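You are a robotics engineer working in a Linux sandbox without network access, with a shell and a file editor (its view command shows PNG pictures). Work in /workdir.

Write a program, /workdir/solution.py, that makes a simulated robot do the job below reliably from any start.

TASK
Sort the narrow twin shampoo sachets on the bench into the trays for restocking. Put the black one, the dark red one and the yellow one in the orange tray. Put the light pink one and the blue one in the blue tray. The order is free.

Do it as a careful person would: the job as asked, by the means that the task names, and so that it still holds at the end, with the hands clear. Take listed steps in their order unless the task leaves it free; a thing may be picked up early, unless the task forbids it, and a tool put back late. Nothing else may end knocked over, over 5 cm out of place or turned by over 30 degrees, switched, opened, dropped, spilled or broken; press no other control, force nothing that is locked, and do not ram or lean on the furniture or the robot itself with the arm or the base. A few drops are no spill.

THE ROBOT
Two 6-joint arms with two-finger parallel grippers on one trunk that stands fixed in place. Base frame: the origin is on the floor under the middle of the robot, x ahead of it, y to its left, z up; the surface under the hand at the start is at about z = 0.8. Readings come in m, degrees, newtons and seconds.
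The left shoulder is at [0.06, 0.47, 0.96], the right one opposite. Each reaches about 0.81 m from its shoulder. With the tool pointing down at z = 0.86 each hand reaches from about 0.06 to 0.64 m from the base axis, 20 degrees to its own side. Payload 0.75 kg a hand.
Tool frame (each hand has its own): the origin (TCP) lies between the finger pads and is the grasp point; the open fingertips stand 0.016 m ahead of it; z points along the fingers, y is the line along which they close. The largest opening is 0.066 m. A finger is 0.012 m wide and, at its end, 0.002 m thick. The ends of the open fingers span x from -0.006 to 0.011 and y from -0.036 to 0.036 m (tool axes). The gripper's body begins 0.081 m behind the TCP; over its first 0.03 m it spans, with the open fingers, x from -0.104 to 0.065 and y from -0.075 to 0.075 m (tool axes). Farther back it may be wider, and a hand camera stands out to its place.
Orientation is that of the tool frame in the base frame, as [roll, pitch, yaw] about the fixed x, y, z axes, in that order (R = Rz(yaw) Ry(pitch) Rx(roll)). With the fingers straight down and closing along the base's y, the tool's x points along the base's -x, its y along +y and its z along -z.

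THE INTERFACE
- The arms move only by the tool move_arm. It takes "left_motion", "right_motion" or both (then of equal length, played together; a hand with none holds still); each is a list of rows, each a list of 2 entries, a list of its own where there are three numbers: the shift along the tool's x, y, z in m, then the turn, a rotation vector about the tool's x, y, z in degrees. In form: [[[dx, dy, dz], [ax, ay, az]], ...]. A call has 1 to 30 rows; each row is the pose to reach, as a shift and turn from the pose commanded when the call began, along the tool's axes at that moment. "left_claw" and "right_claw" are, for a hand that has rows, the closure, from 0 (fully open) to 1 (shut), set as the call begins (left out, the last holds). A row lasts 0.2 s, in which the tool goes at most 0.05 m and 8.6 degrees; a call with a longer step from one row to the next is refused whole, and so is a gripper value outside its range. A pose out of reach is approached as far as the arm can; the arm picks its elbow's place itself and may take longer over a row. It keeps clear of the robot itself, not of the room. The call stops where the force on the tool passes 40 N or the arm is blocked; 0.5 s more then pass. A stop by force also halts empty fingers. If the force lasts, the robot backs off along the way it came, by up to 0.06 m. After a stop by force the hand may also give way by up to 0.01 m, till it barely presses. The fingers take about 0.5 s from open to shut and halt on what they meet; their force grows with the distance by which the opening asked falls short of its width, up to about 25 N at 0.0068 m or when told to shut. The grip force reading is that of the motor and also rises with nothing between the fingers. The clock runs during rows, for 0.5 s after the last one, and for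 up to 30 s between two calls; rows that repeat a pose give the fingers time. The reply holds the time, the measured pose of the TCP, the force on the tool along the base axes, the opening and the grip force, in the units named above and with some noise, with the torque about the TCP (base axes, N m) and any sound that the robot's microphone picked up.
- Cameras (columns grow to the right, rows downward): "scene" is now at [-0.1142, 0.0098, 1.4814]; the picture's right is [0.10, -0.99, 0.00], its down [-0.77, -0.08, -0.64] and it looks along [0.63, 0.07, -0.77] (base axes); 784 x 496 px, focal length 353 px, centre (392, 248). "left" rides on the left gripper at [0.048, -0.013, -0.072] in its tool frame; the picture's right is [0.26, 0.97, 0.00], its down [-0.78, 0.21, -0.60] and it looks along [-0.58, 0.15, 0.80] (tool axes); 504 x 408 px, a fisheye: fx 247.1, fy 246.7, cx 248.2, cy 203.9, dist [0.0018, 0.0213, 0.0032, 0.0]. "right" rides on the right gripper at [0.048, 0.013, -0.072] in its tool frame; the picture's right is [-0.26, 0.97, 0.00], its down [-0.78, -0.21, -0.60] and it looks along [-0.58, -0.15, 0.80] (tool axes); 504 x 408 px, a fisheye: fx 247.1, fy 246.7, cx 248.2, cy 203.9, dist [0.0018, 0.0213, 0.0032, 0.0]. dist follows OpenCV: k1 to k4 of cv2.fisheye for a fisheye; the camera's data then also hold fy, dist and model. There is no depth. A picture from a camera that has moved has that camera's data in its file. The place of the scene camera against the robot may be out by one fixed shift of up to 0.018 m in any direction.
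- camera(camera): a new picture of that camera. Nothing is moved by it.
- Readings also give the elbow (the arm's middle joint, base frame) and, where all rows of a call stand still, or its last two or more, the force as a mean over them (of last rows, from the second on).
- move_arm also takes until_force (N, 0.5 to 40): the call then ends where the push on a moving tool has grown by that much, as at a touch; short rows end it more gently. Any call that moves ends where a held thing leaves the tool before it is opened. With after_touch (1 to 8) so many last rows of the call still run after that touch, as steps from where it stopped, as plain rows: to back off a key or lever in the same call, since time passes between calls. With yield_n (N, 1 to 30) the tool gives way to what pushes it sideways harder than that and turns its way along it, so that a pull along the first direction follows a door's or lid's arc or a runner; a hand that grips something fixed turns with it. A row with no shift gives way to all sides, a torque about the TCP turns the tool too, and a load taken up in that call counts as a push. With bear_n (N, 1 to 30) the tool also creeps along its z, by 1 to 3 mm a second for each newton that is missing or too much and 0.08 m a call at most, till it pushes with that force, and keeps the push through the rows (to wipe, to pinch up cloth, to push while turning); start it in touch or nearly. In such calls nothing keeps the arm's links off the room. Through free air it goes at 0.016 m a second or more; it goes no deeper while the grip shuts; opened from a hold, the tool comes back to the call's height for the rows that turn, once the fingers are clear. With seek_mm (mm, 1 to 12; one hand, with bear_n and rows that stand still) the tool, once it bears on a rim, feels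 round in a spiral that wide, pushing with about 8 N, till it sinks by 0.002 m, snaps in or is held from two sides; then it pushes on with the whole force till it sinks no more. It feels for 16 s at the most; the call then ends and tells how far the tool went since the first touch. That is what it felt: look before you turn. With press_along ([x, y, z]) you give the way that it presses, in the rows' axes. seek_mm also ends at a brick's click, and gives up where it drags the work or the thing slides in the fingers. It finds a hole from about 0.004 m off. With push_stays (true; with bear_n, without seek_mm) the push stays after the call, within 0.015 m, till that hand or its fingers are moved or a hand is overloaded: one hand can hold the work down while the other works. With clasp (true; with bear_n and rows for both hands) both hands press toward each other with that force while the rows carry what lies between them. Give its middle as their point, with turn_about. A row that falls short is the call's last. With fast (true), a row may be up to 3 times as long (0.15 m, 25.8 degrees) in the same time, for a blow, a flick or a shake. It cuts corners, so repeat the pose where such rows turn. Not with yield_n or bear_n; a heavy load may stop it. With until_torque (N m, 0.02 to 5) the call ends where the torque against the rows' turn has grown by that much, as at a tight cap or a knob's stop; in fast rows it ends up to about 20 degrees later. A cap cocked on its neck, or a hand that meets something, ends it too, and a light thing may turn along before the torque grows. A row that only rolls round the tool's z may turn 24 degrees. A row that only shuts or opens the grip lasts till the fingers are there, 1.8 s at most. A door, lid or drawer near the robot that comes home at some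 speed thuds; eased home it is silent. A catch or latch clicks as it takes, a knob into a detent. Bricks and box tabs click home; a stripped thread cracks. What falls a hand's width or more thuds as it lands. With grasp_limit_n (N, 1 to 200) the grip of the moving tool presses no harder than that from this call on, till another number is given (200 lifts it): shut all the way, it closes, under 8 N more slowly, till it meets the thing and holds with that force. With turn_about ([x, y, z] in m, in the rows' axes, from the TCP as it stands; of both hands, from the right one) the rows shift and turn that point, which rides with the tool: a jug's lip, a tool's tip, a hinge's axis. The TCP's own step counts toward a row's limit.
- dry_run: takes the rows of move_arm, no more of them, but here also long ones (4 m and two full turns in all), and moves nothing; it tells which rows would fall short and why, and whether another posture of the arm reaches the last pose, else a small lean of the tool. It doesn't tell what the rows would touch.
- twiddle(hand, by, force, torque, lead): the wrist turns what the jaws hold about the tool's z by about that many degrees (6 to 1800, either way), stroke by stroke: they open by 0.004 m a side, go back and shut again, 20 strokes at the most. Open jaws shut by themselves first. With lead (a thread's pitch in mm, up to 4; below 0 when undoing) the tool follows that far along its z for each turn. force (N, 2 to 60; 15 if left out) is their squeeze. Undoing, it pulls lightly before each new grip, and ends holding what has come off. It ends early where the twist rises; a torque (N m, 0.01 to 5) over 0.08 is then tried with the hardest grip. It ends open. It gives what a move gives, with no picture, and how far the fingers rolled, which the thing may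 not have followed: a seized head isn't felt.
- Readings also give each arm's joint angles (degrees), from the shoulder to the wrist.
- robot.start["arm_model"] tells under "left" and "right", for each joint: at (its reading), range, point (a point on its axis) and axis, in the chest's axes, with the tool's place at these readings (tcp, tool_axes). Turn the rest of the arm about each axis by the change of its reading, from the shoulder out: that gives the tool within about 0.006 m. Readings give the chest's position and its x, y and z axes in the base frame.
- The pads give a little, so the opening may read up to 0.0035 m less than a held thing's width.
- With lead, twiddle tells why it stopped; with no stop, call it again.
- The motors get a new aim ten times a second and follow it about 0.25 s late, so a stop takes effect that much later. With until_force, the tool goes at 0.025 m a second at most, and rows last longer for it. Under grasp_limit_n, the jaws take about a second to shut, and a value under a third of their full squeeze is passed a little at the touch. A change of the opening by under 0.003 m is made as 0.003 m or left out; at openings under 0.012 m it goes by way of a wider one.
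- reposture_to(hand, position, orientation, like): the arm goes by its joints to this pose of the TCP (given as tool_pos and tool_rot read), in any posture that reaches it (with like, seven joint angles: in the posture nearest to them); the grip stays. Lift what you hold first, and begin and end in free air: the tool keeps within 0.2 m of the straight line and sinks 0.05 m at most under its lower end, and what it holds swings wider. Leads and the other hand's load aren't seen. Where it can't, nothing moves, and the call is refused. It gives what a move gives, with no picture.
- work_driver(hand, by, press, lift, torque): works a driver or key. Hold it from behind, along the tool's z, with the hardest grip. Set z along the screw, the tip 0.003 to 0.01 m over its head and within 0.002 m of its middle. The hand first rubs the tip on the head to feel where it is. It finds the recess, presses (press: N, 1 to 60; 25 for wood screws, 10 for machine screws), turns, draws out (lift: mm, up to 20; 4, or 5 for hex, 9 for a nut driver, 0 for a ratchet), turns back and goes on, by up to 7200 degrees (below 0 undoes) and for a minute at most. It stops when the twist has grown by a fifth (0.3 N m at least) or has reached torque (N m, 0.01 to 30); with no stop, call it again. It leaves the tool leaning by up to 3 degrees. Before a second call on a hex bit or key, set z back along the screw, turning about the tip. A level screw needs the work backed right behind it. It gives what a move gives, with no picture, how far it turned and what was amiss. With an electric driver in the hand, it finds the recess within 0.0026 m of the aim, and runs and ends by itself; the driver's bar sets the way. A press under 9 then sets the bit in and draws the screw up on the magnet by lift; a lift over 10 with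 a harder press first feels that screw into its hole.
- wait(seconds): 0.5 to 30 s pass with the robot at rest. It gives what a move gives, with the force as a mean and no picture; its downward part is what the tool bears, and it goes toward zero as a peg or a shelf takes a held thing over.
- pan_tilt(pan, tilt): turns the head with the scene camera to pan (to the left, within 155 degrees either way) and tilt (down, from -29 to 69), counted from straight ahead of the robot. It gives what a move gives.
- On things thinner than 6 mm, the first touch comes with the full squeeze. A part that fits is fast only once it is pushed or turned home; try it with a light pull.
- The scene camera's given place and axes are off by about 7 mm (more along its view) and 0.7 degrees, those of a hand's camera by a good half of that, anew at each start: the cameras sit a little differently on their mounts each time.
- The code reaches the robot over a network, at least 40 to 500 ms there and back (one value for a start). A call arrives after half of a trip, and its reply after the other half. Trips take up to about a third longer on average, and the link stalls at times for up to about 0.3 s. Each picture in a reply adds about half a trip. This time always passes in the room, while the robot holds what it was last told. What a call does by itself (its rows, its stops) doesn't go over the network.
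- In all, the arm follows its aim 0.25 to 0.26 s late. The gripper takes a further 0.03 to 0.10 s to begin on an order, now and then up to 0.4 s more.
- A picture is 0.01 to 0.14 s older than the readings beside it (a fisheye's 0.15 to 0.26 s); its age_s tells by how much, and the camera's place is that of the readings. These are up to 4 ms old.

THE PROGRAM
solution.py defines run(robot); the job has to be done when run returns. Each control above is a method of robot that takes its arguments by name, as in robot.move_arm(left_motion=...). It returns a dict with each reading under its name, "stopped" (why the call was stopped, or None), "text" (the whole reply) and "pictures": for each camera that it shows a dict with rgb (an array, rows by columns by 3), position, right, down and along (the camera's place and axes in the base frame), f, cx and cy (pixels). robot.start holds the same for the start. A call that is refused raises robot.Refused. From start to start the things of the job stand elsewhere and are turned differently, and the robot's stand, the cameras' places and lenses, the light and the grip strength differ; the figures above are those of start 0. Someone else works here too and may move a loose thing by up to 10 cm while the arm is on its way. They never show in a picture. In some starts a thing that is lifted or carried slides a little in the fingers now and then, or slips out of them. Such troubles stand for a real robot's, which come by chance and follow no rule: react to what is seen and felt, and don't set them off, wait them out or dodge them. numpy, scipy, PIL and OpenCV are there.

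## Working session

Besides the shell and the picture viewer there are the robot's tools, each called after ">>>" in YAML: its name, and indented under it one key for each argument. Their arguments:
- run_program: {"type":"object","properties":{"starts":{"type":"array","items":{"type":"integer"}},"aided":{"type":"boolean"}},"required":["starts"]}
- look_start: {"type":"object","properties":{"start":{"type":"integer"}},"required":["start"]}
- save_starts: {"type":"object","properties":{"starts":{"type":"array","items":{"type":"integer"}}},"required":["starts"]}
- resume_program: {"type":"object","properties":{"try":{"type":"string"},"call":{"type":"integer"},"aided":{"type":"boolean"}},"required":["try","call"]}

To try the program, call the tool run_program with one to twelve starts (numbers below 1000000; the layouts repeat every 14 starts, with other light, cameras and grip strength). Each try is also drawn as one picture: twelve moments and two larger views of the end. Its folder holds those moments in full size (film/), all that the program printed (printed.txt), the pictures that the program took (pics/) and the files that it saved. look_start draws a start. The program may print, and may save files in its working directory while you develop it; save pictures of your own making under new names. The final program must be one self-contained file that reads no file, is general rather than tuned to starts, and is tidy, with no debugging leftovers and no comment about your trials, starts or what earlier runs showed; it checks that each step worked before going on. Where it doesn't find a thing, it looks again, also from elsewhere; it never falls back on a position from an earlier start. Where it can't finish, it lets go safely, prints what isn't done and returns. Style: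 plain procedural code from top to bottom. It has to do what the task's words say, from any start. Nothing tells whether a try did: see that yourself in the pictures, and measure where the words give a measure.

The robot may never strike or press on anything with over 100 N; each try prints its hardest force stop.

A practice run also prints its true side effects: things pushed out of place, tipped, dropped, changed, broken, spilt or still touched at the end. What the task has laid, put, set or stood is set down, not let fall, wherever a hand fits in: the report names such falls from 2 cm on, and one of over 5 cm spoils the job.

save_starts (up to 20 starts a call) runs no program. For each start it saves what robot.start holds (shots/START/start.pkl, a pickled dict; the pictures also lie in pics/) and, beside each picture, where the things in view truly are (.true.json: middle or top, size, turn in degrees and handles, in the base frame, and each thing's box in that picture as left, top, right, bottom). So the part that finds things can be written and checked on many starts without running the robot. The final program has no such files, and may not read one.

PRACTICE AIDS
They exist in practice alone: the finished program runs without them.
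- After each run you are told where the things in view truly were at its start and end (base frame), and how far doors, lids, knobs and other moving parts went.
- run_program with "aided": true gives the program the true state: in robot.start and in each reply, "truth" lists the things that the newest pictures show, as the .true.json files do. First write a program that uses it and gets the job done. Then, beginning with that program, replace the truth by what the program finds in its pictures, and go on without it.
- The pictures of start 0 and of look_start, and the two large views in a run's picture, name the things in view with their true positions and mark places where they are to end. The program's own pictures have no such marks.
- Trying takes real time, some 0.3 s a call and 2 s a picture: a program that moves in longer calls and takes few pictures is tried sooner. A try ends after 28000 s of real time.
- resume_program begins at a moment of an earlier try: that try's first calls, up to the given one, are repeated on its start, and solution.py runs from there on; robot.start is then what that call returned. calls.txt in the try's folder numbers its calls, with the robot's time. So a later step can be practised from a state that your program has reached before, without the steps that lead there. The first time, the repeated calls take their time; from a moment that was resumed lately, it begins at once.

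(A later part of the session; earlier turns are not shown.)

```bash
cd /workdir; sed -n 1,420p dev/main.py
```

```text
"""Sorts the twin shampoo sachets on the bench into the orange and the blue tray.

The scene camera finds the sachets and the trays roughly. A hand then aims with its own camera,
pinches a sachet across its middle, lowers it into its tray and looks whether it lies there.
Lengths are in metres, angles in degrees. A "spot" is (x, y, direction of the long side).
"""

from itertools import product

import cv2
import numpy as np
from scipy.optimize import least_squares
from scipy.spatial.transform import Rotation

GOALS = {"yellow": "orange tray", "dark red": "orange tray", "black": "orange tray",
         "blue": "blue tray", "light pink": "blue tray"}
TRAYS = ("orange tray", "blue tray")
HANDS = ("left", "right")

# The things: half lengths and half widths, and heights.
BENCH_Z = 0.80
SACHET = np.array([0.0675, 0.0235])
SACHET_Z = BENCH_Z + 0.008
TRAY_RIM = np.array([0.1025, 0.0725])
TRAY_FLOOR = np.array([0.089, 0.059])
TRAY_CORNER = 0.013
RIM_Z = BENCH_Z + 0.06
FLOOR_Z = BENCH_Z + 0.005

# The robot.
UPPER_ARM, FOREARM, WRIST_TO_TCP = 0.306, 0.300, 0.200
REACH = 0.586
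FINGERTIP = 0.016
FULL_OPENING = 0.066
RELEASE_OPENING = 0.054
GRIP_FORCE = 15
TOUCH_FORCE = 4
CARRY_Z = BENCH_Z + 0.15


# ---------------------------------------------------------------- geometry

def wrap(angle, period=360):
    return (angle + period / 2) % period - period / 2


def turn(angle):
    """The plane rotation whose first column points along the angle."""
    c, s = np.cos(np.radians(angle)), np.sin(np.radians(angle))
    return np.array([[c, -s], [s, c]])


def bearing(vector):
    return np.degrees(np.arctan2(vector[1], vector[0]))


def leaning(lean):
    """The rotation that swings fingers that point down toward the level vector lean, by its length."""
    return Rotation.from_rotvec([lean[1], -lean[0], 0], degrees=True).as_matrix()


def tool_axes(yaw, lean=(0, 0)):
    """Tool axes with x along yaw and the fingers down, then leant."""
    upright = np.diag([0.0, 0.0, -1.0])
    upright[:2, :2] = turn(yaw) * [1, -1]
    return leaning(lean) @ upright


def yaw_and_lean(axes):
    lean = turn(bearing(axes[:, 2]))[:, 0] * np.degrees(np.arccos(np.clip(-axes[2, 2], -1, 1)))
    return bearing(leaning(lean).T @ axes[:, 0]), lean


def gap(spot, other):
    return np.linalg.norm(spot[:2] - other[:2])


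def box_distance(points, spot, half, corner=0.0):
    """Signed distance of plane points from a rectangle with rounded corners."""
    over = np.abs((points - spot[:2]) @ turn(spot[2])) - (half - corner)
    return np.linalg.norm(np.maximum(over, 0), axis=-1) + np.minimum(over.max(-1), 0) - corner


def rim_points(tray):
    along = np.linspace(-1, 1, 25)
    sides = [np.column_stack([along, np.full(25, side)]) for side in (-1, 1)]
    loop = np.vstack(sides + [side[:, ::-1] for side in sides]) * (TRAY_RIM - 0.002)
    return np.column_stack([loop @ turn(tray[2]).T + tray[:2], np.full(len(loop), RIM_Z)])


def hand_clearance(position, axes, opening, points):
    """The least distance of the points from the hand, taken as tapered blocks along the tool's z."""
    jaw = opening / 2
    blocks = [  # z, least x, most x and half width in y: at the back, then at the front
        ((-0.040, -0.027, 0.031, jaw + 0.027), (0.016, -0.006, 0.010, jaw + 0.003)),
        ((-0.075, -0.029, 0.032, jaw + 0.029), (-0.040, -0.029, 0.032, jaw + 0.028)),
        ((-0.200, -0.035, 0.035, 0.076), (-0.075, -0.035, 0.035, 0.076)),
        ((-0.095, 0.030, 0.066, 0.026), (-0.068, 0.030, 0.062, 0.026)),
        ((-0.140, -0.118, -0.030, 0.023), (-0.097, -0.108, -0.030, 0.023))]
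    x, y, z = ((points - position) @ axes).T
    least = np.inf
    for back, front in blocks:
        low, high, half = (np.interp(z, [back[0], front[0]], [back[i], front[i]]) for i in (1, 2, 3))
        over = np.array([np.maximum(low - x, x - high), np.abs(y) - half, np.maximum(back[0] - z, z - front[0])])
        least = min(least, (np.linalg.norm(np.maximum(over, 0), axis=0) + np.minimum(over.max(0), 0)).min())
    return least


# ---------------------------------------------------------------- the arms

def shoulder(state, hand):
    start = state["robot"].start
    return np.add(start["chest position"], start["arm_model"][hand]["point"][1])


def true_tilt(state, hand, position):
    """The rotation from the hand as it is read to the hand as its camera has found it to hang."""
    return leaning(turn(bearing(position - shoulder(state, hand))) @ state["tilt"][hand])


def wrist_offset(state, hand, position, axes):
    """The way from the shoulder to the wrist, as the motors have it."""
    return position - WRIST_TO_TCP * true_tilt(state, hand, position).T @ axes[:, 2] - shoulder(state, hand)


def wrist_roll(state, hand, position, axes):
    """The angle of the last joint in this pose, or None where the arm doesn't get there with ease."""
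    wrist = wrist_offset(state, hand, position, axes)
    span = np.linalg.norm(wrist)
    if not 0.2 < span < REACH + 0.001:
        return None
    rise = np.arcsin(wrist[2] / span) - np.arccos((FOREARM ** 2 + span ** 2 - UPPER_ARM ** 2) / (2 * FOREARM * span))
    forearm = np.append(turn(bearing(wrist))[:, 0] * np.cos(rise), np.sin(rise))
    if not -0.45 < forearm @ axes[:, 2] < 0.93:
        return None
    neutral = np.cross(np.cross(forearm, axes[:, 2]), axes[:, 2])
    roll = bearing(neutral @ axes)
    return roll if abs(roll) < 160 else None


def least_lean(state, hand, position):
    """The smallest outward lean of the fingers with which the arm reaches the position."""
    way = position - shoulder(state, hand)
    length = np.linalg.norm(way)
    spare = np.arccos(np.clip((length ** 2 + WRIST_TO_TCP ** 2 - REACH ** 2) / (2 * WRIST_TO_TCP * length), -1, 1))
    lean = np.degrees(np.arccos(-way[2] / length) - spare) + state["tilt"][hand][0]
    return turn(bearing(way))[:, 0] * max(0.0, lean)


def within_reach(state, hand, position, axes):
    """The position, drawn toward the shoulder as far as the arm's length demands."""
    wrist = wrist_offset(state, hand, position, axes)
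    excess = np.hypot(*wrist[:2]) - np.sqrt(REACH ** 2 - wrist[2] ** 2)
    return position - max(0.0, excess) * np.append(turn(bearing(wrist))[:, 0], 0)


def read_pose(state, hand):
    reading = state["reading"]
    return (np.array(reading[hand + "_tool_pos"]),
            Rotation.from_euler("xyz", reading[hand + "_tool_rot"], degrees=True).as_matrix())


def pose(state, hand):
    position, axes = read_pose(state, hand)
    return position, true_tilt(state, hand, position) @ axes


def opening(state, hand):
    return state["reading"][hand + "_opening"]


def move(state, hand, position, axes, step=0.03):
    """Moves the hand along a line, by that step a row, turning it the way that its wrist allows."""
    begin, begin_axes = pose(state, hand)
    position = np.asarray(position, float)
    (yaw0, lean0), (yaw1, lean1) = yaw_and_lean(begin_axes), yaw_and_lean(axes)
    arm0 = bearing(wrist_offset(state, hand, begin, begin_axes))
    arm1 = bearing(wrist_offset(state, hand, position, axes))
    spin = wrap(yaw1 - arm1 - 180) - wrap(yaw0 - arm0 - 180) + wrap(arm1 - arm0)
    count = int(max(np.linalg.norm(position - begin) / step, np.hypot(spin, np.linalg.norm(lean1 - lean0)) / 7)) + 1
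    way = []
    for part in np.arange(1, count + 1) / count:
        point = begin + part * (position - begin)
        point_axes = tool_axes(yaw0 + part * spin, lean0 + part * (lean1 - lean0))
        way.append((within_reach(state, hand, point, point_axes), true_tilt(state, hand, point).T @ point_axes))
    way.append(way[-1])
    origin, origin_axes = read_pose(state, hand)
    while way:
        piece, way = way[:30], way[30:]
        rows = [[((point - origin) @ origin_axes).tolist(),
                 Rotation.from_matrix(origin_axes.T @ point_axes).as_rotvec(degrees=True).tolist()]
                for point, point_axes in piece]
        state["reading"] = state["robot"].move_arm(**{hand + "_motion": rows})
        if state["reading"]["stopped"]:
            return
        origin, origin_axes = piece[-1]


def arrive(state, hand, position, axes, step=0.03, within=0.008):
    """Moves the hand, and once more where the joints' friction has left it short. Tells whether it got there."""
    for _ in range(2):
        move(state, hand, position, axes, step)
        if np.linalg.norm(pose(state, hand)[0] - within_reach(state, hand, position, axes)) < within:
            return True
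    return False


def stand(state, hand, rows, **options):
    """Keeps the hand's aim for so many rows, while the options act."""
    state["reading"] = state["robot"].move_arm(**{hand + "_motion": [[[0, 0, 0], [0, 0, 0]]] * rows}, **options)


def line_up(state, hand, point, axes):
    """Brings the hand over the point, most exactly along the line on which the fingers close."""
    for _ in range(5):
        position, now = pose(state, hand)
        along, across = (point - position[:2]) @ axes[:2, :2]
        if abs(along) < 0.006 and abs(across) < 0.002 and abs(now[:, 1] @ axes[:, 2]) < 0.02:
            return
        move(state, hand, [*point, position[2]], axes)


def feel_down(state, hand):
    """Lets the hand sink till its fingertips bear lightly on something. Tells whether they do."""
    for _ in range(8):
        before, axes = pose(state, hand)
        stand(state, hand, 5, bear_n=TOUCH_FORCE, press_along=(-axes[2]).tolist())
        if before[2] - pose(state, hand)[0][2] < 0.0015:
            return True
    return False


def lift(state, hand, height):
    position, axes = pose(state, hand)
    if position[2] < height - 0.01:
        arrive(state, hand, np.array([*position[:2], height]), axes)


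def set_opening(state, hand, width):
    stand(state, hand, 1, **{hand + "_claw": 1 - width / FULL_OPENING}, grasp_limit_n=GRIP_FORCE)


def pinch(state, hand):
    """Shuts the fingers, easing their tips off the surface as far as they stick on it."""
    ease = np.clip(state["reading"][hand + "_wrist_force"][2] / 2000, 0.003, 0.007)
    for rise in (ease, 0.003, 0.003):
        position, axes = pose(state, hand)
        move(state, hand, position + [0, 0, rise], axes)
        set_opening(state, hand, 0)
        print("    pinch", round(rise, 4), (pose(state, hand)[0] - position).round(4), opening(state, hand), state["reading"][hand + "_finger_force"])
        if opening(state, hand) < 0.008:
            return


def holds(state, hand):
    return 0.0011 < opening(state, hand) < 0.02


def park(state, hand):
    """Takes the hand up and to its own side, out of the other arm's way and the scene camera's view."""
    place = shoulder(state, hand) + [0.16, 0, 0.17]
    if np.linalg.norm(pose(state, hand)[0] - place) > 0.05:
        lift(state, hand, CARRY_Z - 0.02)
        move(state, hand, place, tool_axes(180))


# ---------------------------------------------------------------- pictures

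def project(picture, points):
    x, y, z = np.moveaxis((points - picture["position"]) @ picture["axes"], -1, 0)
    if picture.get("model") == "fisheye":
        radius = np.hypot(x, y) + 1e-9
        angle = np.arctan2(radius, z)
        scale = angle * np.polyval([*picture["dist"][::-1], 1], angle ** 2) / radius
    else:
        scale = 1 / np.maximum(z, 1e-6)
    return np.stack([picture["cx"] + picture["f"] * scale * x,
                     picture["cy"] + picture.get("fy", picture["f"]) * scale * y], -1)


def take_picture(state, camera):
    """A new picture, with each pixel's redness, yellowness and lightness counted from those of the bench's wood."""
    picture = dict(state["robot"].camera(camera=camera)["pictures"][camera])
    picture["position"] = np.array(picture["position"], float)
    picture["axes"] = np.column_stack([picture["right"], picture["down"], picture["along"]])
    red, green, blue = np.moveaxis(np.log(cv2.GaussianBlur(np.float32(picture["rgb"]), (0, 0), 0.7) + 8), -1, 0)
    tones = np.dstack([red - green, green - blue, (red + green + blue) / 3])
    sample = tones[::3, ::3].reshape(-1, 3)
    sample = sample[sample[:, 2] > 3.9]
    wood = state["wood"].get(camera, np.array([0.28, 0.44, 4.65]))
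    for radius in (0.14, 0.10, 0.08, 0.06):
        alike = sample[np.abs(sample[:, :2] - wood[:2]).max(1) < radius]
        if len(alike) > 600:
            wood = np.median(alike, axis=0)
    state["wood"][camera] = wood
    picture["tones"] = np.float32(tones - wood)
    picture["open"] = np.ones(tones.shape[:2], np.uint8)
    return picture


def measure_mount(state, hand, picture):
    """Finds from the open fingertips in the picture how far the camera sits off its given place on the hand."""
    position, axes = read_pose(state, hand)
    jaw = opening(state, hand) / 2
    _, patches = cv2.connectedComponents(np.uint8(picture["tones"][..., 2] < -0.62), connectivity=4)
    tips, seen = [], []
    for side in (-1, 1):
        tip = np.array([0.008, side * (jaw + 0.001), 0.017])
        local = np.array([tip, tip + [0.001, -side * 0.0007, 0.001], [0.002, side * (jaw + 0.004), 0]])
        expected, beyond, pad = project(picture, position + local @ axes.T)
        column, row = np.round(pad).astype(int)
        around = patches[row - 8:row + 9, column - 8:column + 9]
        if not around.any():
            return
        pixels = np.argwhere(patches == np.bincount(around[around > 0]).argmax())[:, ::-1]
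        pixels = pixels[np.linalg.norm(pixels - expected, axis=1) < 50]
        if not len(pixels):
            return
        outward = pixels @ (beyond - expected) / np.linalg.norm(beyond - expected)
        tips.append(tip)
        seen.append(pixels[outward > outward.max() - 1.5].mean(0))
    fit = least_squares(lambda shift: (project(picture, position + (tips + shift) @ axes.T) - seen).ravel(),
                        np.zeros(3), x_scale=0.001)
    if np.abs(fit.fun).max() < 2 and np.abs(fit.x).max() < 0.014:
        state["mount"][hand].append(fit.x)


def hand_picture(state, hand):
    """A picture from the hand, with the camera's place corrected and the fingers masked."""
    picture = take_picture(state, hand)
    if opening(state, hand) > FULL_OPENING - 0.002:
        measure_mount(state, hand, picture)
    position, read_axes = read_pose(state, hand)
    axes = pose(state, hand)[1]
    mount = np.median(state["mount"][hand], axis=0) if state["mount"][hand] else 0
    picture["position"] = position + axes @ ((picture["position"] - position) @ read_axes - mount)
    picture["axes"] = axes @ read_axes.T @ picture["axes"]
    jaw = opening(state, hand) / 2
    for side in (-1, 1):
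        outline = np.array([[x, side * (jaw + thick), z]
                            for z, low, high, width in zip(np.linspace(0.017, -0.05, 12), np.linspace(-0.006, -0.031, 12),
                                                           np.linspace(0.009, 0.033, 12), np.linspace(0.003, 0.031, 12))
                            for x in (low, high) for thick in (0, width)])
        pixels = np.int32(project(picture, position + outline @ axes.T))
        pixels = np.vstack([pixels, pixels + [0, len(picture["open"])]])
        cv2.fillConvexPoly(picture["open"], cv2.convexHull(pixels), 0)
    rows, columns = np.indices(picture["open"].shape)
    picture["open"][np.hypot(columns - picture["cx"], rows - picture["cy"]) > picture["f"] * 1.05] = 0
    picture["open"] = cv2.erode(picture["open"], np.ones((7, 7), np.uint8))
    return picture


def colour_masks(tones, blur):
    """Sorts pixels by colour. Pink and dark red are told apart by their surroundings, blur pixels wide."""
    red, yellow, light = np.moveaxis(tones, -1, 0)
    reddish = (red - yellow > 0.33) & (red > -0.12) & (yellow < -0.2) & (yellow > -0.62 - 0.3 * red)
    pinkish = cv2.GaussianBlur(np.float32(reddish * (light - red + 0.3)), (0, 0), blur) > 0
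    deep_blue = (red < -0.48) & (yellow < 0.52 * red - 0.31)
    blue = (red < -0.35) & (yellow < -0.28) & (light > -0.9) & ~deep_blue
    grey = (red + yellow < -0.33) & (red > -0.42) & (red < 0) & (yellow < -0.15) & ~(reddish | blue)
    black = (grey & (light < -0.3)) | ((light < -0.85) & (red < 0.05) & ~deep_blue & ~blue)
    return {"yellow": (yellow > 0.33) & (red > -0.33) & (red < 0.17) & (light > -0.7),
            "light pink": reddish & pinkish, "dark red": reddish & ~pinkish, "blue": blue, "black": black,
            "orange tray": (red > 0.24) & (yellow > -0.08), "blue tray": deep_blue, "pale": grey & ~black,
            "wood": ((np.abs(red) < 0.17) & (np.abs(yellow) < 0.25) & (red + yellow > -0.27) & (light > -0.85)
                     & (np.abs(red - 0.6 * yellow) < 0.16))}


def top_view(picture, middle, half, step, height):
    """The picture laid on a level grid at that height: a mask for each colour, and the grid's points."""
    xs, ys = (np.arange(m - h, m + h, step) for m, h in zip(middle[:2], np.broadcast_to(half, 2)))
    points = np.dstack(np.meshgrid(xs, ys, indexing="ij"))
    pixels = np.float32(project(picture, np.dstack([points, np.full(points.shape[:2], height)])))
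    seen = cv2.remap(picture["open"], pixels, None, cv2.INTER_NEAREST) > 0
    masks = colour_masks(cv2.remap(picture["tones"], pixels, None, cv2.INTER_LINEAR), 0.015 / step)
    view = {name: mask & seen for name, mask in masks.items()}
    view.update(seen=seen, points=points, step=step, eye=picture["position"])
    return view


def grown(view, mask, width):
    """The mask widened by the width, or narrowed where that is below zero."""
    size = 2 * max(1, round(abs(width) / view["step"])) + 1
    disc = cv2.getStructuringElement(cv2.MORPH_ELLIPSE, (size, size))
    return (cv2.dilate if width > 0 else cv2.erode)(np.uint8(mask), disc) > 0


def distance_from(view, mask):
    return cv2.distanceTransform(np.uint8(~mask), cv2.DIST_L2, 5) * view["step"]


def border_on_wood(view, mask):
    """The points at which the mask borders on bare wood, midway through the blurred seam between the two."""
    to_mask, to_wood = distance_from(view, mask), distance_from(view, grown(view, view["wood"], -0.002))
    body = to_mask < to_wood - 0.002
    return view["points"][body & ~grown(view, body, -view["step"]) & (to_mask + to_wood < 0.022)]


def best_box(view, value, half, handicap=0.0):
    """The spot of the rectangle with the highest values inside it and the lowest round it, and its score."""
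    reach = np.linalg.norm(half) + 0.012
    line = np.arange(-round(reach / view["step"]), round(reach / view["step"]) + 1) * view["step"]
    grid = np.dstack(np.meshgrid(line, line, indexing="ij"))
    best, best_score = None, -np.inf
    for angle in range(0, 180, 6):
        distance = box_distance(grid, np.array([0, 0, angle]), half)
        inside, round_it = distance < 0, (distance > 0.002) & (distance < 0.012)
        kernel = np.float32(inside / inside.sum() - 0.7 * round_it / round_it.sum())
        scores = cv2.filter2D(np.float32(value), -1, kernel, borderType=cv2.BORDER_CONSTANT) - handicap
        cell = np.unravel_index(scores.argmax(), scores.shape)
        if scores[cell] > best_score:
            best, best_score = np.append(view["points"][cell], angle), scores[cell]
    return best, best_score


def share(mask, region):
    return (mask & region).sum() / max(1, region.sum())


# ---------------------------------------------------------------- finding the things
```

```bash
cd /workdir; sed -n 420,900p dev/main.py
```

```text
# ---------------------------------------------------------------- finding the things

def tray_distance(view, points, tray):
    """Signed distance of points of a view at the rim's height from the outline that the tray has in it."""
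    normals = turn(np.arange(0, 360, 5))[:, 0].T
    scale = (view["eye"][2] - RIM_Z) / (view["eye"][2] - BENCH_Z)
    rim, floor = (np.abs(normals) @ (half - TRAY_CORNER) + TRAY_CORNER for half in (TRAY_RIM, TRAY_FLOOR))
    normals = normals @ turn(tray[2]).T
    foot = scale * floor + (1 - scale) * normals @ (view["eye"][:2] - tray[:2])
    return ((points - tray[:2]) @ normals.T - np.maximum(rim, foot)).max(-1)


def fit_tray(view, name, start):
    """Fits the tray's outline to a view at the rim's height, from a rough spot. Gives (misfit, spot), or None."""
    border = border_on_wood(view, view[name])
    near = border[np.abs(tray_distance(view, border, start)) < 0.05]
    if len(near) * view["step"] < 0.1:
        return None
    fit = np.append(start, 0.0)  # the spot, and how far blur has widened the outline
    for scale in (0.01, 0.003):
        fit = least_squares(lambda q: np.concatenate([tray_distance(view, near, q) - q[3],
                                                      0.2 * (q[:2] - start[:2]), np.full(9, q[3])]),
                            fit, loss="cauchy", f_scale=scale, x_scale=[0.001, 0.001, 1, 0.001]).x
    distance = tray_distance(view, view["points"][::2, ::2], fit) - fit[3]
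    own, wood = view[name][::2, ::2], view["wood"][::2, ::2]
    inside, outside = distance < -0.006, (distance > 0.008) & (distance < 0.04)
    right, wrong = (own & inside).sum(), (wood & inside).sum() + (own & outside).sum()
    if abs(fit[3]) > 0.012 or right * (2 * view["step"]) ** 2 < 0.003 or wrong > 0.1 * right:
        return None
    return np.minimum(np.abs(tray_distance(view, border, fit) - fit[3]), 0.008).sum(), fit[:3]


def find_tray(view, name, expected=None):
    """The spot of the tray in a view at the rim's height, or None."""
    handicap = 0 if expected is None else 0.3 * np.linalg.norm(view["points"] - expected[:2], axis=-1)
    rough, _ = best_box(view, 1.0 * view[name] - 0.5 * view["wood"], TRAY_RIM, handicap)
    starts = [rough, rough + [0, 0, 90]] + ([] if expected is None else [expected])
    fits = [fit for start in starts if (fit := fit_tray(view, name, start)) is not None]
    return min(fits, key=lambda fit: fit[0])[1] if fits else None


def fit_sachet(view, body, spot):
    """Refines a rough spot so that the sachet's outline follows the border of its body."""
    border = border_on_wood(view, grown(view, grown(view, body, 0.003), -0.003))
    border = border[np.abs(box_distance(border, spot, SACHET)) < 0.012]
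    fit = least_squares(lambda q: np.concatenate([box_distance(border, q[:3], q[3:]), 2 * (q[3:] - SACHET),
                                                  0.3 * (q[:2] - spot[:2])]),
                        np.append(spot, SACHET), loss="soft_l1", f_scale=0.002, x_scale=[0.001, 0.001, 1, 0.001, 0.001])
    return fit.x[:3]


def find_sachet(view, colour, allowed, expected=None):
    """The spot of the sachet in a view at its height, or None. Only the allowed part of the view is searched."""
    too_wide = grown(view, grown(view, view[colour], -0.036), 0.04)
    own = view[colour] & allowed & ~too_wide
    ground = view["wood"] | view["orange tray"] | view["blue tray"]
    handicap = 0 if expected is None else np.linalg.norm(view["points"] - expected[:2], axis=-1)
    for _ in range(4):
        body = own | (view["pale"] & grown(view, own, 0.02))
        spot, score = best_box(view, 0.3 * own + 0.7 * body - 0.5 * view["wood"], SACHET, handicap)
        if score < 0.45:
            return None
        distance = box_distance(view["points"], spot, SACHET)
        round_it = (distance > 0.005) & (distance < 0.02) & view["seen"]
        if share(own, distance < 0) > 0.15 and share(ground, round_it) > 0.4 and share(view[colour], round_it) < 0.25:
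            return fit_sachet(view, body, spot)
        own &= distance > 0.02
    return None


def bench_top(view):
    """The part of a view that the bench's top takes up."""
    _, patches, sizes, _ = cv2.connectedComponentsWithStats(np.uint8(grown(view, view["wood"], -0.02)))
    top = np.zeros(patches.shape, np.uint8)
    if len(sizes) > 1:
        largest = np.uint8(patches == 1 + sizes[1:, cv2.CC_STAT_AREA].argmax())
        cv2.fillConvexPoly(top, cv2.convexHull(cv2.findNonZero(largest)), 1)
    return grown(view, top, 0.02)


def behind_tray(view, tray, margin):
    """The part of a view at the sachets' height that the tray covers."""
    scale = (view["eye"][2] - RIM_Z) / (view["eye"][2] - SACHET_Z)
    return tray_distance(view, view["eye"][:2] + scale * (view["points"] - view["eye"][:2]), tray) < margin


def survey(state, pan):
    """Parks the arms and looks over the bench: the trays, and the sachets that aren't in their own tray."""
    for hand in HANDS:
        park(state, hand)
    state["reading"] = state["robot"].pan_tilt(pan=pan, tilt=48)
    picture = take_picture(state, "scene")
    middle, half = (0.48, 0.0), (0.42, 0.75)
    view = top_view(picture, middle, half, 0.003, RIM_Z)
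    trays = {name: find_tray(view, name) for name in TRAYS}
    trays = {name: tray for name, tray in trays.items() if tray is not None}
    view = top_view(picture, middle, half, 0.0025, SACHET_Z)
    top = bench_top(view)
    covered = {name: behind_tray(view, tray, 0.006) for name, tray in trays.items()}
    sachets = {colour: find_sachet(view, colour, top & ~covered.get(goal, np.False_)) for colour, goal in GOALS.items()}
    return {"trays": trays, "view": view,
            "sachets": {colour: spot for colour, spot in sachets.items() if spot is not None}}


def sight_sachet(state, hand, colour, expected):
    """The sachet's spot as the hand's camera sees it now, or None."""
    view = top_view(hand_picture(state, hand), expected, 0.2, 0.001, SACHET_Z)
    return find_sachet(view, colour, view["seen"], expected)


def sight_tray(state, hand, name, expected):
    view = top_view(hand_picture(state, hand), expected, 0.26, 0.002, RIM_Z)
    return find_tray(view, name, expected), view


# ---------------------------------------------------------------- planning

def tip_depth(axes, width):
    """How far below the TCP the lowest corner of the fingertips lies."""
    return -FINGERTIP * axes[2, 2] + 0.007 * abs(axes[2, 0]) + (width / 2 + 0.002) * abs(axes[2, 1])


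def plan_grasp(state, hand, spot, trays):
    """The easiest way for the hand to straddle the sachet, as (cost, position, axes), or None."""
    rims = np.vstack([rim_points(tray) for tray in trays] + [np.zeros((1, 3))])
    now = yaw_and_lean(pose(state, hand)[1])[0]
    plans = []
    for flip, pitch, slide in product((0, 180), (0, -10, 10, -20, 20, -30, 30), (0, -0.015, 0.015)):
        yaw = spot[2] + flip
        along = turn(yaw)[:, 0]
        axes = tool_axes(yaw, pitch * along)
        position = np.append(spot[:2] + slide * along, BENCH_Z + tip_depth(axes, FULL_OPENING))
        roll = wrist_roll(state, hand, position + [0, 0, 0.03], axes)
        if roll is None:
            continue
        room = min(hand_clearance(position + [0, 0, rise], axes, FULL_OPENING, rims) for rise in (0, 0.03))
        span = np.linalg.norm(wrist_offset(state, hand, position, axes))
        if room > 0:
            cost = (abs(pitch) + 1000 * abs(slide) + 0.02 * abs(roll) + 0.04 * abs(wrap(yaw - now))
                    + 2000 * max(0, 0.015 - room) + 500 * max(0, span - 0.57))
            plans.append((cost, position, axes))
    return min(plans, key=lambda plan: plan[0], default=None)


def plan_release(state, hand, tray, pile):
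    """Where the hand best lets go in the tray, over a pile of so many sachets, as (cost, position, axes), or None."""
    rim = rim_points(tray)
    now = yaw_and_lean(pose(state, hand)[1])[0]
    floor = FLOOR_Z + 0.010 + 0.007 * pile
    best = None
    for along, across, skew in product((0, -0.008, 0.008, -0.016, 0.016), (0, -0.008, 0.008, -0.016, 0.016), (0, -10, 10)):
        point = tray[:2] + turn(tray[2]) @ [along, across]
        slack = (TRAY_FLOOR - np.abs([along, across]) - np.abs(turn(skew)) @ SACHET).min()
        lean = least_lean(state, hand, np.append(point, floor + 0.03))
        if np.linalg.norm(lean) > 38:
            continue
        for flip, rise in product((0, 180), (0, 0.006, 0.012, 0.02)):
            yaw = tray[2] + skew + flip
            axes = tool_axes(yaw, lean)
            position = np.append(point, floor + rise + tip_depth(axes, RELEASE_OPENING))
            cost = (600 * (position[2] - floor - FINGERTIP) + 100 * np.hypot(along, across) + 0.1 * abs(skew)
                    + 0.1 * np.linalg.norm(lean) + 0.02 * abs(wrap(yaw - now)) + 1500 * max(0, 0.01 - slack))
            if best is not None and cost > best[0]:
                continue
            if wrist_roll(state, hand, within_reach(state, hand, position, axes), axes) is None:
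                continue
            room = min(hand_clearance(position + [0, 0, up], axes, RELEASE_OPENING, rim) for up in (0, 0.025))
            cost += 1500 * max(0, 0.01 - room)
            if room > -0.003 and (best is None or cost < best[0]):
                best = (cost, position, axes)
    return best


def plan_handover(state, giver, taker, scene):
    """A free spot on the bench at which one hand can lay a sachet down for the other, or None."""
    view = scene["view"]
    free = distance_from(view, ~grown(view, view["wood"], 0.003))
    options = []
    for x, y in product(np.arange(0.3, 0.45, 0.03), np.arange(-0.15, 0.16, 0.03)):
        room = free.flat[np.linalg.norm(view["points"] - [x, y], axis=-1).argmin()]
        spans = [np.hypot(*([x, y] - shoulder(state, hand)[:2])) for hand in (giver, taker)]
        if room > 0.08 and spans[0] < 0.62 and spans[1] < 0.56:
            options.append((min(room, 0.11) - 0.3 * max(spans[0] - 0.05, spans[1]), x, y))
    if not options:
        return None
    _, x, y = max(options)
    return np.array([x, y, bearing([x, y] - shoulder(state, giver)[:2])])


def plan_job(state, colour, scene):
    """Which hand takes the sachet, and the spot where it hands it over if it doesn't reach the tray; or None."""
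    trays = scene["trays"]
    if GOALS[colour] not in trays:
        return None
    grasps = {hand: plan_grasp(state, hand, scene["sachets"][colour] + state["bias"][hand],
                               [tray + state["bias"][hand] for tray in trays.values()]) for hand in HANDS}
    releases = {hand: plan_release(state, hand, trays[GOALS[colour]] + state["bias"][hand], 0) for hand in HANDS}
    options = []
    for giver, taker in product(HANDS, HANDS):
        if grasps[giver] is None or releases[taker] is None:
            continue
        cost = grasps[giver][0] + releases[taker][0]
        if giver == taker:
            options.append((cost, giver, None))
        elif (spot := plan_handover(state, giver, taker, scene)) is not None:
            options.append((cost + 50, giver, spot))
    return min(options, key=lambda option: option[0], default=None)


# ---------------------------------------------------------------- the steps of the job

def aim_at_sachet(state, hand, colour, spot, trays, distance):
    """Hovers that far from the sachet and looks, till it is seen where it was expected. Gives its spot, or None."""
    for _ in range(4):
        plan = plan_grasp(state, hand, spot, trays)
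        if plan is None:
            return None
        _, position, axes = plan
        if gap(pose(state, hand)[0], position) > 0.05 or pose(state, hand)[1][:, 0] @ axes[:, 0] < 0.9:
            lift(state, hand, CARRY_Z - 0.03)
            arrive(state, hand, position - 0.11 * axes[:, 2] + 0.015 * axes[:, 0], axes)
        arrive(state, hand, position - distance * axes[:, 2] + 0.015 * axes[:, 0], axes)
        expected, spot = spot, sight_sachet(state, hand, colour, spot)
        if spot is None or (gap(spot, expected) < 0.02 and abs(wrap(spot[2] - expected[2], 180)) < 10):
            return spot
    return None


def pick(state, hand, colour, scene):
    """Pinches the sachet and lifts it. Gives the spot where it lay, or None where the hand hasn't got it."""
    rough = scene["sachets"][colour]
    trays = [tray + state["bias"][hand] for tray in scene["trays"].values()]
    high = aim_at_sachet(state, hand, colour, rough + state["bias"][hand], trays, 0.12)
    if high is None:
        return None
    high_z = pose(state, hand)[0][2]
    low = aim_at_sachet(state, hand, colour, high, trays, 0.04)
    if low is None:
        return None

    # A hand that hangs askew sees the sachet drift as it comes down.
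    position = pose(state, hand)[0]
    drift = (low[:2] - high[:2]) / max(high_z - position[2], 0.04)
    if np.linalg.norm(drift) < 0.16:
        state["tilt"][hand] += np.degrees(drift) @ turn(bearing(position - shoulder(state, hand)))
        low[:2] += drift * (position[2] - SACHET_Z)
    if gap(low, rough) < 0.055:
        state["bias"][hand][:2] = low[:2] - rough[:2]
        trays = [tray + state["bias"][hand] for tray in scene["trays"].values()]

    spot = low
    for _ in range(3):
        spot = aim_at_sachet(state, hand, colour, spot, trays, 0.03)
        plan = None if spot is None else plan_grasp(state, hand, spot, trays)
        if plan is None:
            return None
        _, position, axes = plan
        line_up(state, hand, position[:2], axes)
        move(state, hand, position + [0, 0, 0.01], axes, 0.01)
        touched = feel_down(state, hand)
        spot = sight_sachet(state, hand, colour, spot)
        if spot is None:
            return None
        along, across = (spot[:2] - pose(state, hand)[0][:2]) @ turn(spot[2])
        print(f"  {colour}: at the touch z {pose(state, hand)[0][2]:.4f}, off {along:.4f} {across:.4f}, tilt {state['tilt'][hand].round(1)}")
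        if touched and abs(along) < 0.03 and abs(across) < 0.008:
            pinch(state, hand)
            if holds(state, hand):
                lift(state, hand, CARRY_Z)
                return spot if holds(state, hand) else None
            set_opening(state, hand, FULL_OPENING)
        lift(state, hand, position[2] + 0.045)
    return None


def lay_on_bench(state, hand, spot):
    """Sets the held sachet down at a free spot and lets go."""
    position = np.append(spot[:2], BENCH_Z + 0.03)
    options = [tool_axes(spot[2] + flip, least_lean(state, hand, position + [0, 0, 0.03])) for flip in (0, 180)]
    axes = min(options, key=lambda option: abs(wrist_roll(state, hand, position, option) or 180))
    position[2] = BENCH_Z + 0.005 + tip_depth(axes, FULL_OPENING)
    lift(state, hand, CARRY_Z)
    arrive(state, hand, np.append(position[:2], CARRY_Z), axes)
    arrive(state, hand, position + [0, 0, 0.03], axes)
    arrive(state, hand, position, axes, 0.008, 0.004)
    set_opening(state, hand, FULL_OPENING)


def hover_by_tray(state, hand, position, axes):
    """Takes the hand to where its camera sees the tray well, short of the place where it lets go."""
    look = position - 0.13 * axes[:, 2] + 0.05 * axes[:, 0]
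    look[2] = max(look[2], CARRY_Z)
    arrive(state, hand, look, axes)


def place(state, hand, name, tray, pile):
    """Carries the held sachet into the tray and lets go there. Gives the tray's spot, or None where it didn't."""
    for _ in range(4):
        plan = plan_release(state, hand, tray, pile)
        if plan is None:
            return None
        hover_by_tray(state, hand, *plan[1:])
        if not holds(state, hand):
            return None
        expected, tray = tray, sight_tray(state, hand, name, tray)[0]
        if tray is None:
            return None
        print("  tray", tray.round(4))
        if gap(tray, expected) < 0.015 and abs(wrap(tray[2] - expected[2], 180)) < 10:
            break
    plan = plan_release(state, hand, tray, pile)
    if plan is None:
        return None
    _, position, axes = plan
    above = np.append(position[:2], RIM_Z + 0.06)
    above_axes = tool_axes(yaw_and_lean(axes)[0], least_lean(state, hand, above))
    arrive(state, hand, above, above_axes)
    close = fit_tray(top_view(hand_picture(state, hand), tray, 0.2, 0.002, RIM_Z), name, tray)
    print("  close", None if close is None else close[1].round(4))
    if close is not None and gap(close[1], tray) < 0.015:
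        tray = close[1]
        _, position, axes = plan_release(state, hand, tray, pile) or plan
    line_up(state, hand, position[:2], above_axes)
    move(state, hand, position + [0, 0, 0.03], axes, 0.01)
    arrive(state, hand, position, axes, 0.008, 0.004)
    print("  release", plan[0].round(1), position.round(4), (pose(state, hand)[0] - position).round(4), yaw_and_lean(axes))
    hand_picture(state, hand)
    set_opening(state, hand, RELEASE_OPENING)
    hand_picture(state, hand)
    arrive(state, hand, above, above_axes)
    set_opening(state, hand, FULL_OPENING)
    hover_by_tray(state, hand, position, axes)
    print("  tray after", sight_tray(state, hand, name, tray)[0])
    return tray


def run(robot):
    state = {"robot": robot, "reading": robot.start, "wood": {}, "mount": {hand: [] for hand in HANDS},
             "tilt": {hand: np.zeros(2) for hand in HANDS}, "bias": {hand: np.zeros(3) for hand in HANDS}}
    for hand in HANDS:
        hand_picture(state, hand)
    placed = []
    for _ in range(12):
        scene = survey(state, 0)
        print("survey", {k: v.round(3).tolist() for k, v in {**scene["trays"], **scene["sachets"]}.items()})
        jobs = {colour: plan_job(state, colour, scene) for colour in scene["sachets"] if colour not in placed}
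        jobs = {colour: job for colour, job in jobs.items() if job is not None}
        if not jobs:
            break
        colour = min(jobs, key=lambda name: jobs[name][0])
        _, hand, handover = jobs[colour]
        print(colour, jobs[colour], state["reading"]["time_s"])
        origin = pick(state, hand, colour, scene)
        if origin is not None and handover is not None:
            lay_on_bench(state, hand, handover + state["bias"][hand])
        elif origin is not None:
            goal = GOALS[colour]
            pile = sum(GOALS[name] == goal for name in placed)
            if place(state, hand, goal, scene["trays"][goal] + state["bias"][hand], pile) is not None:
                placed.append(colour)
            elif holds(state, hand):
                lay_on_bench(state, hand, origin)
        if opening(state, hand) < FULL_OPENING - 0.002:
            set_opening(state, hand, FULL_OPENING)
    print("placed", placed)
```

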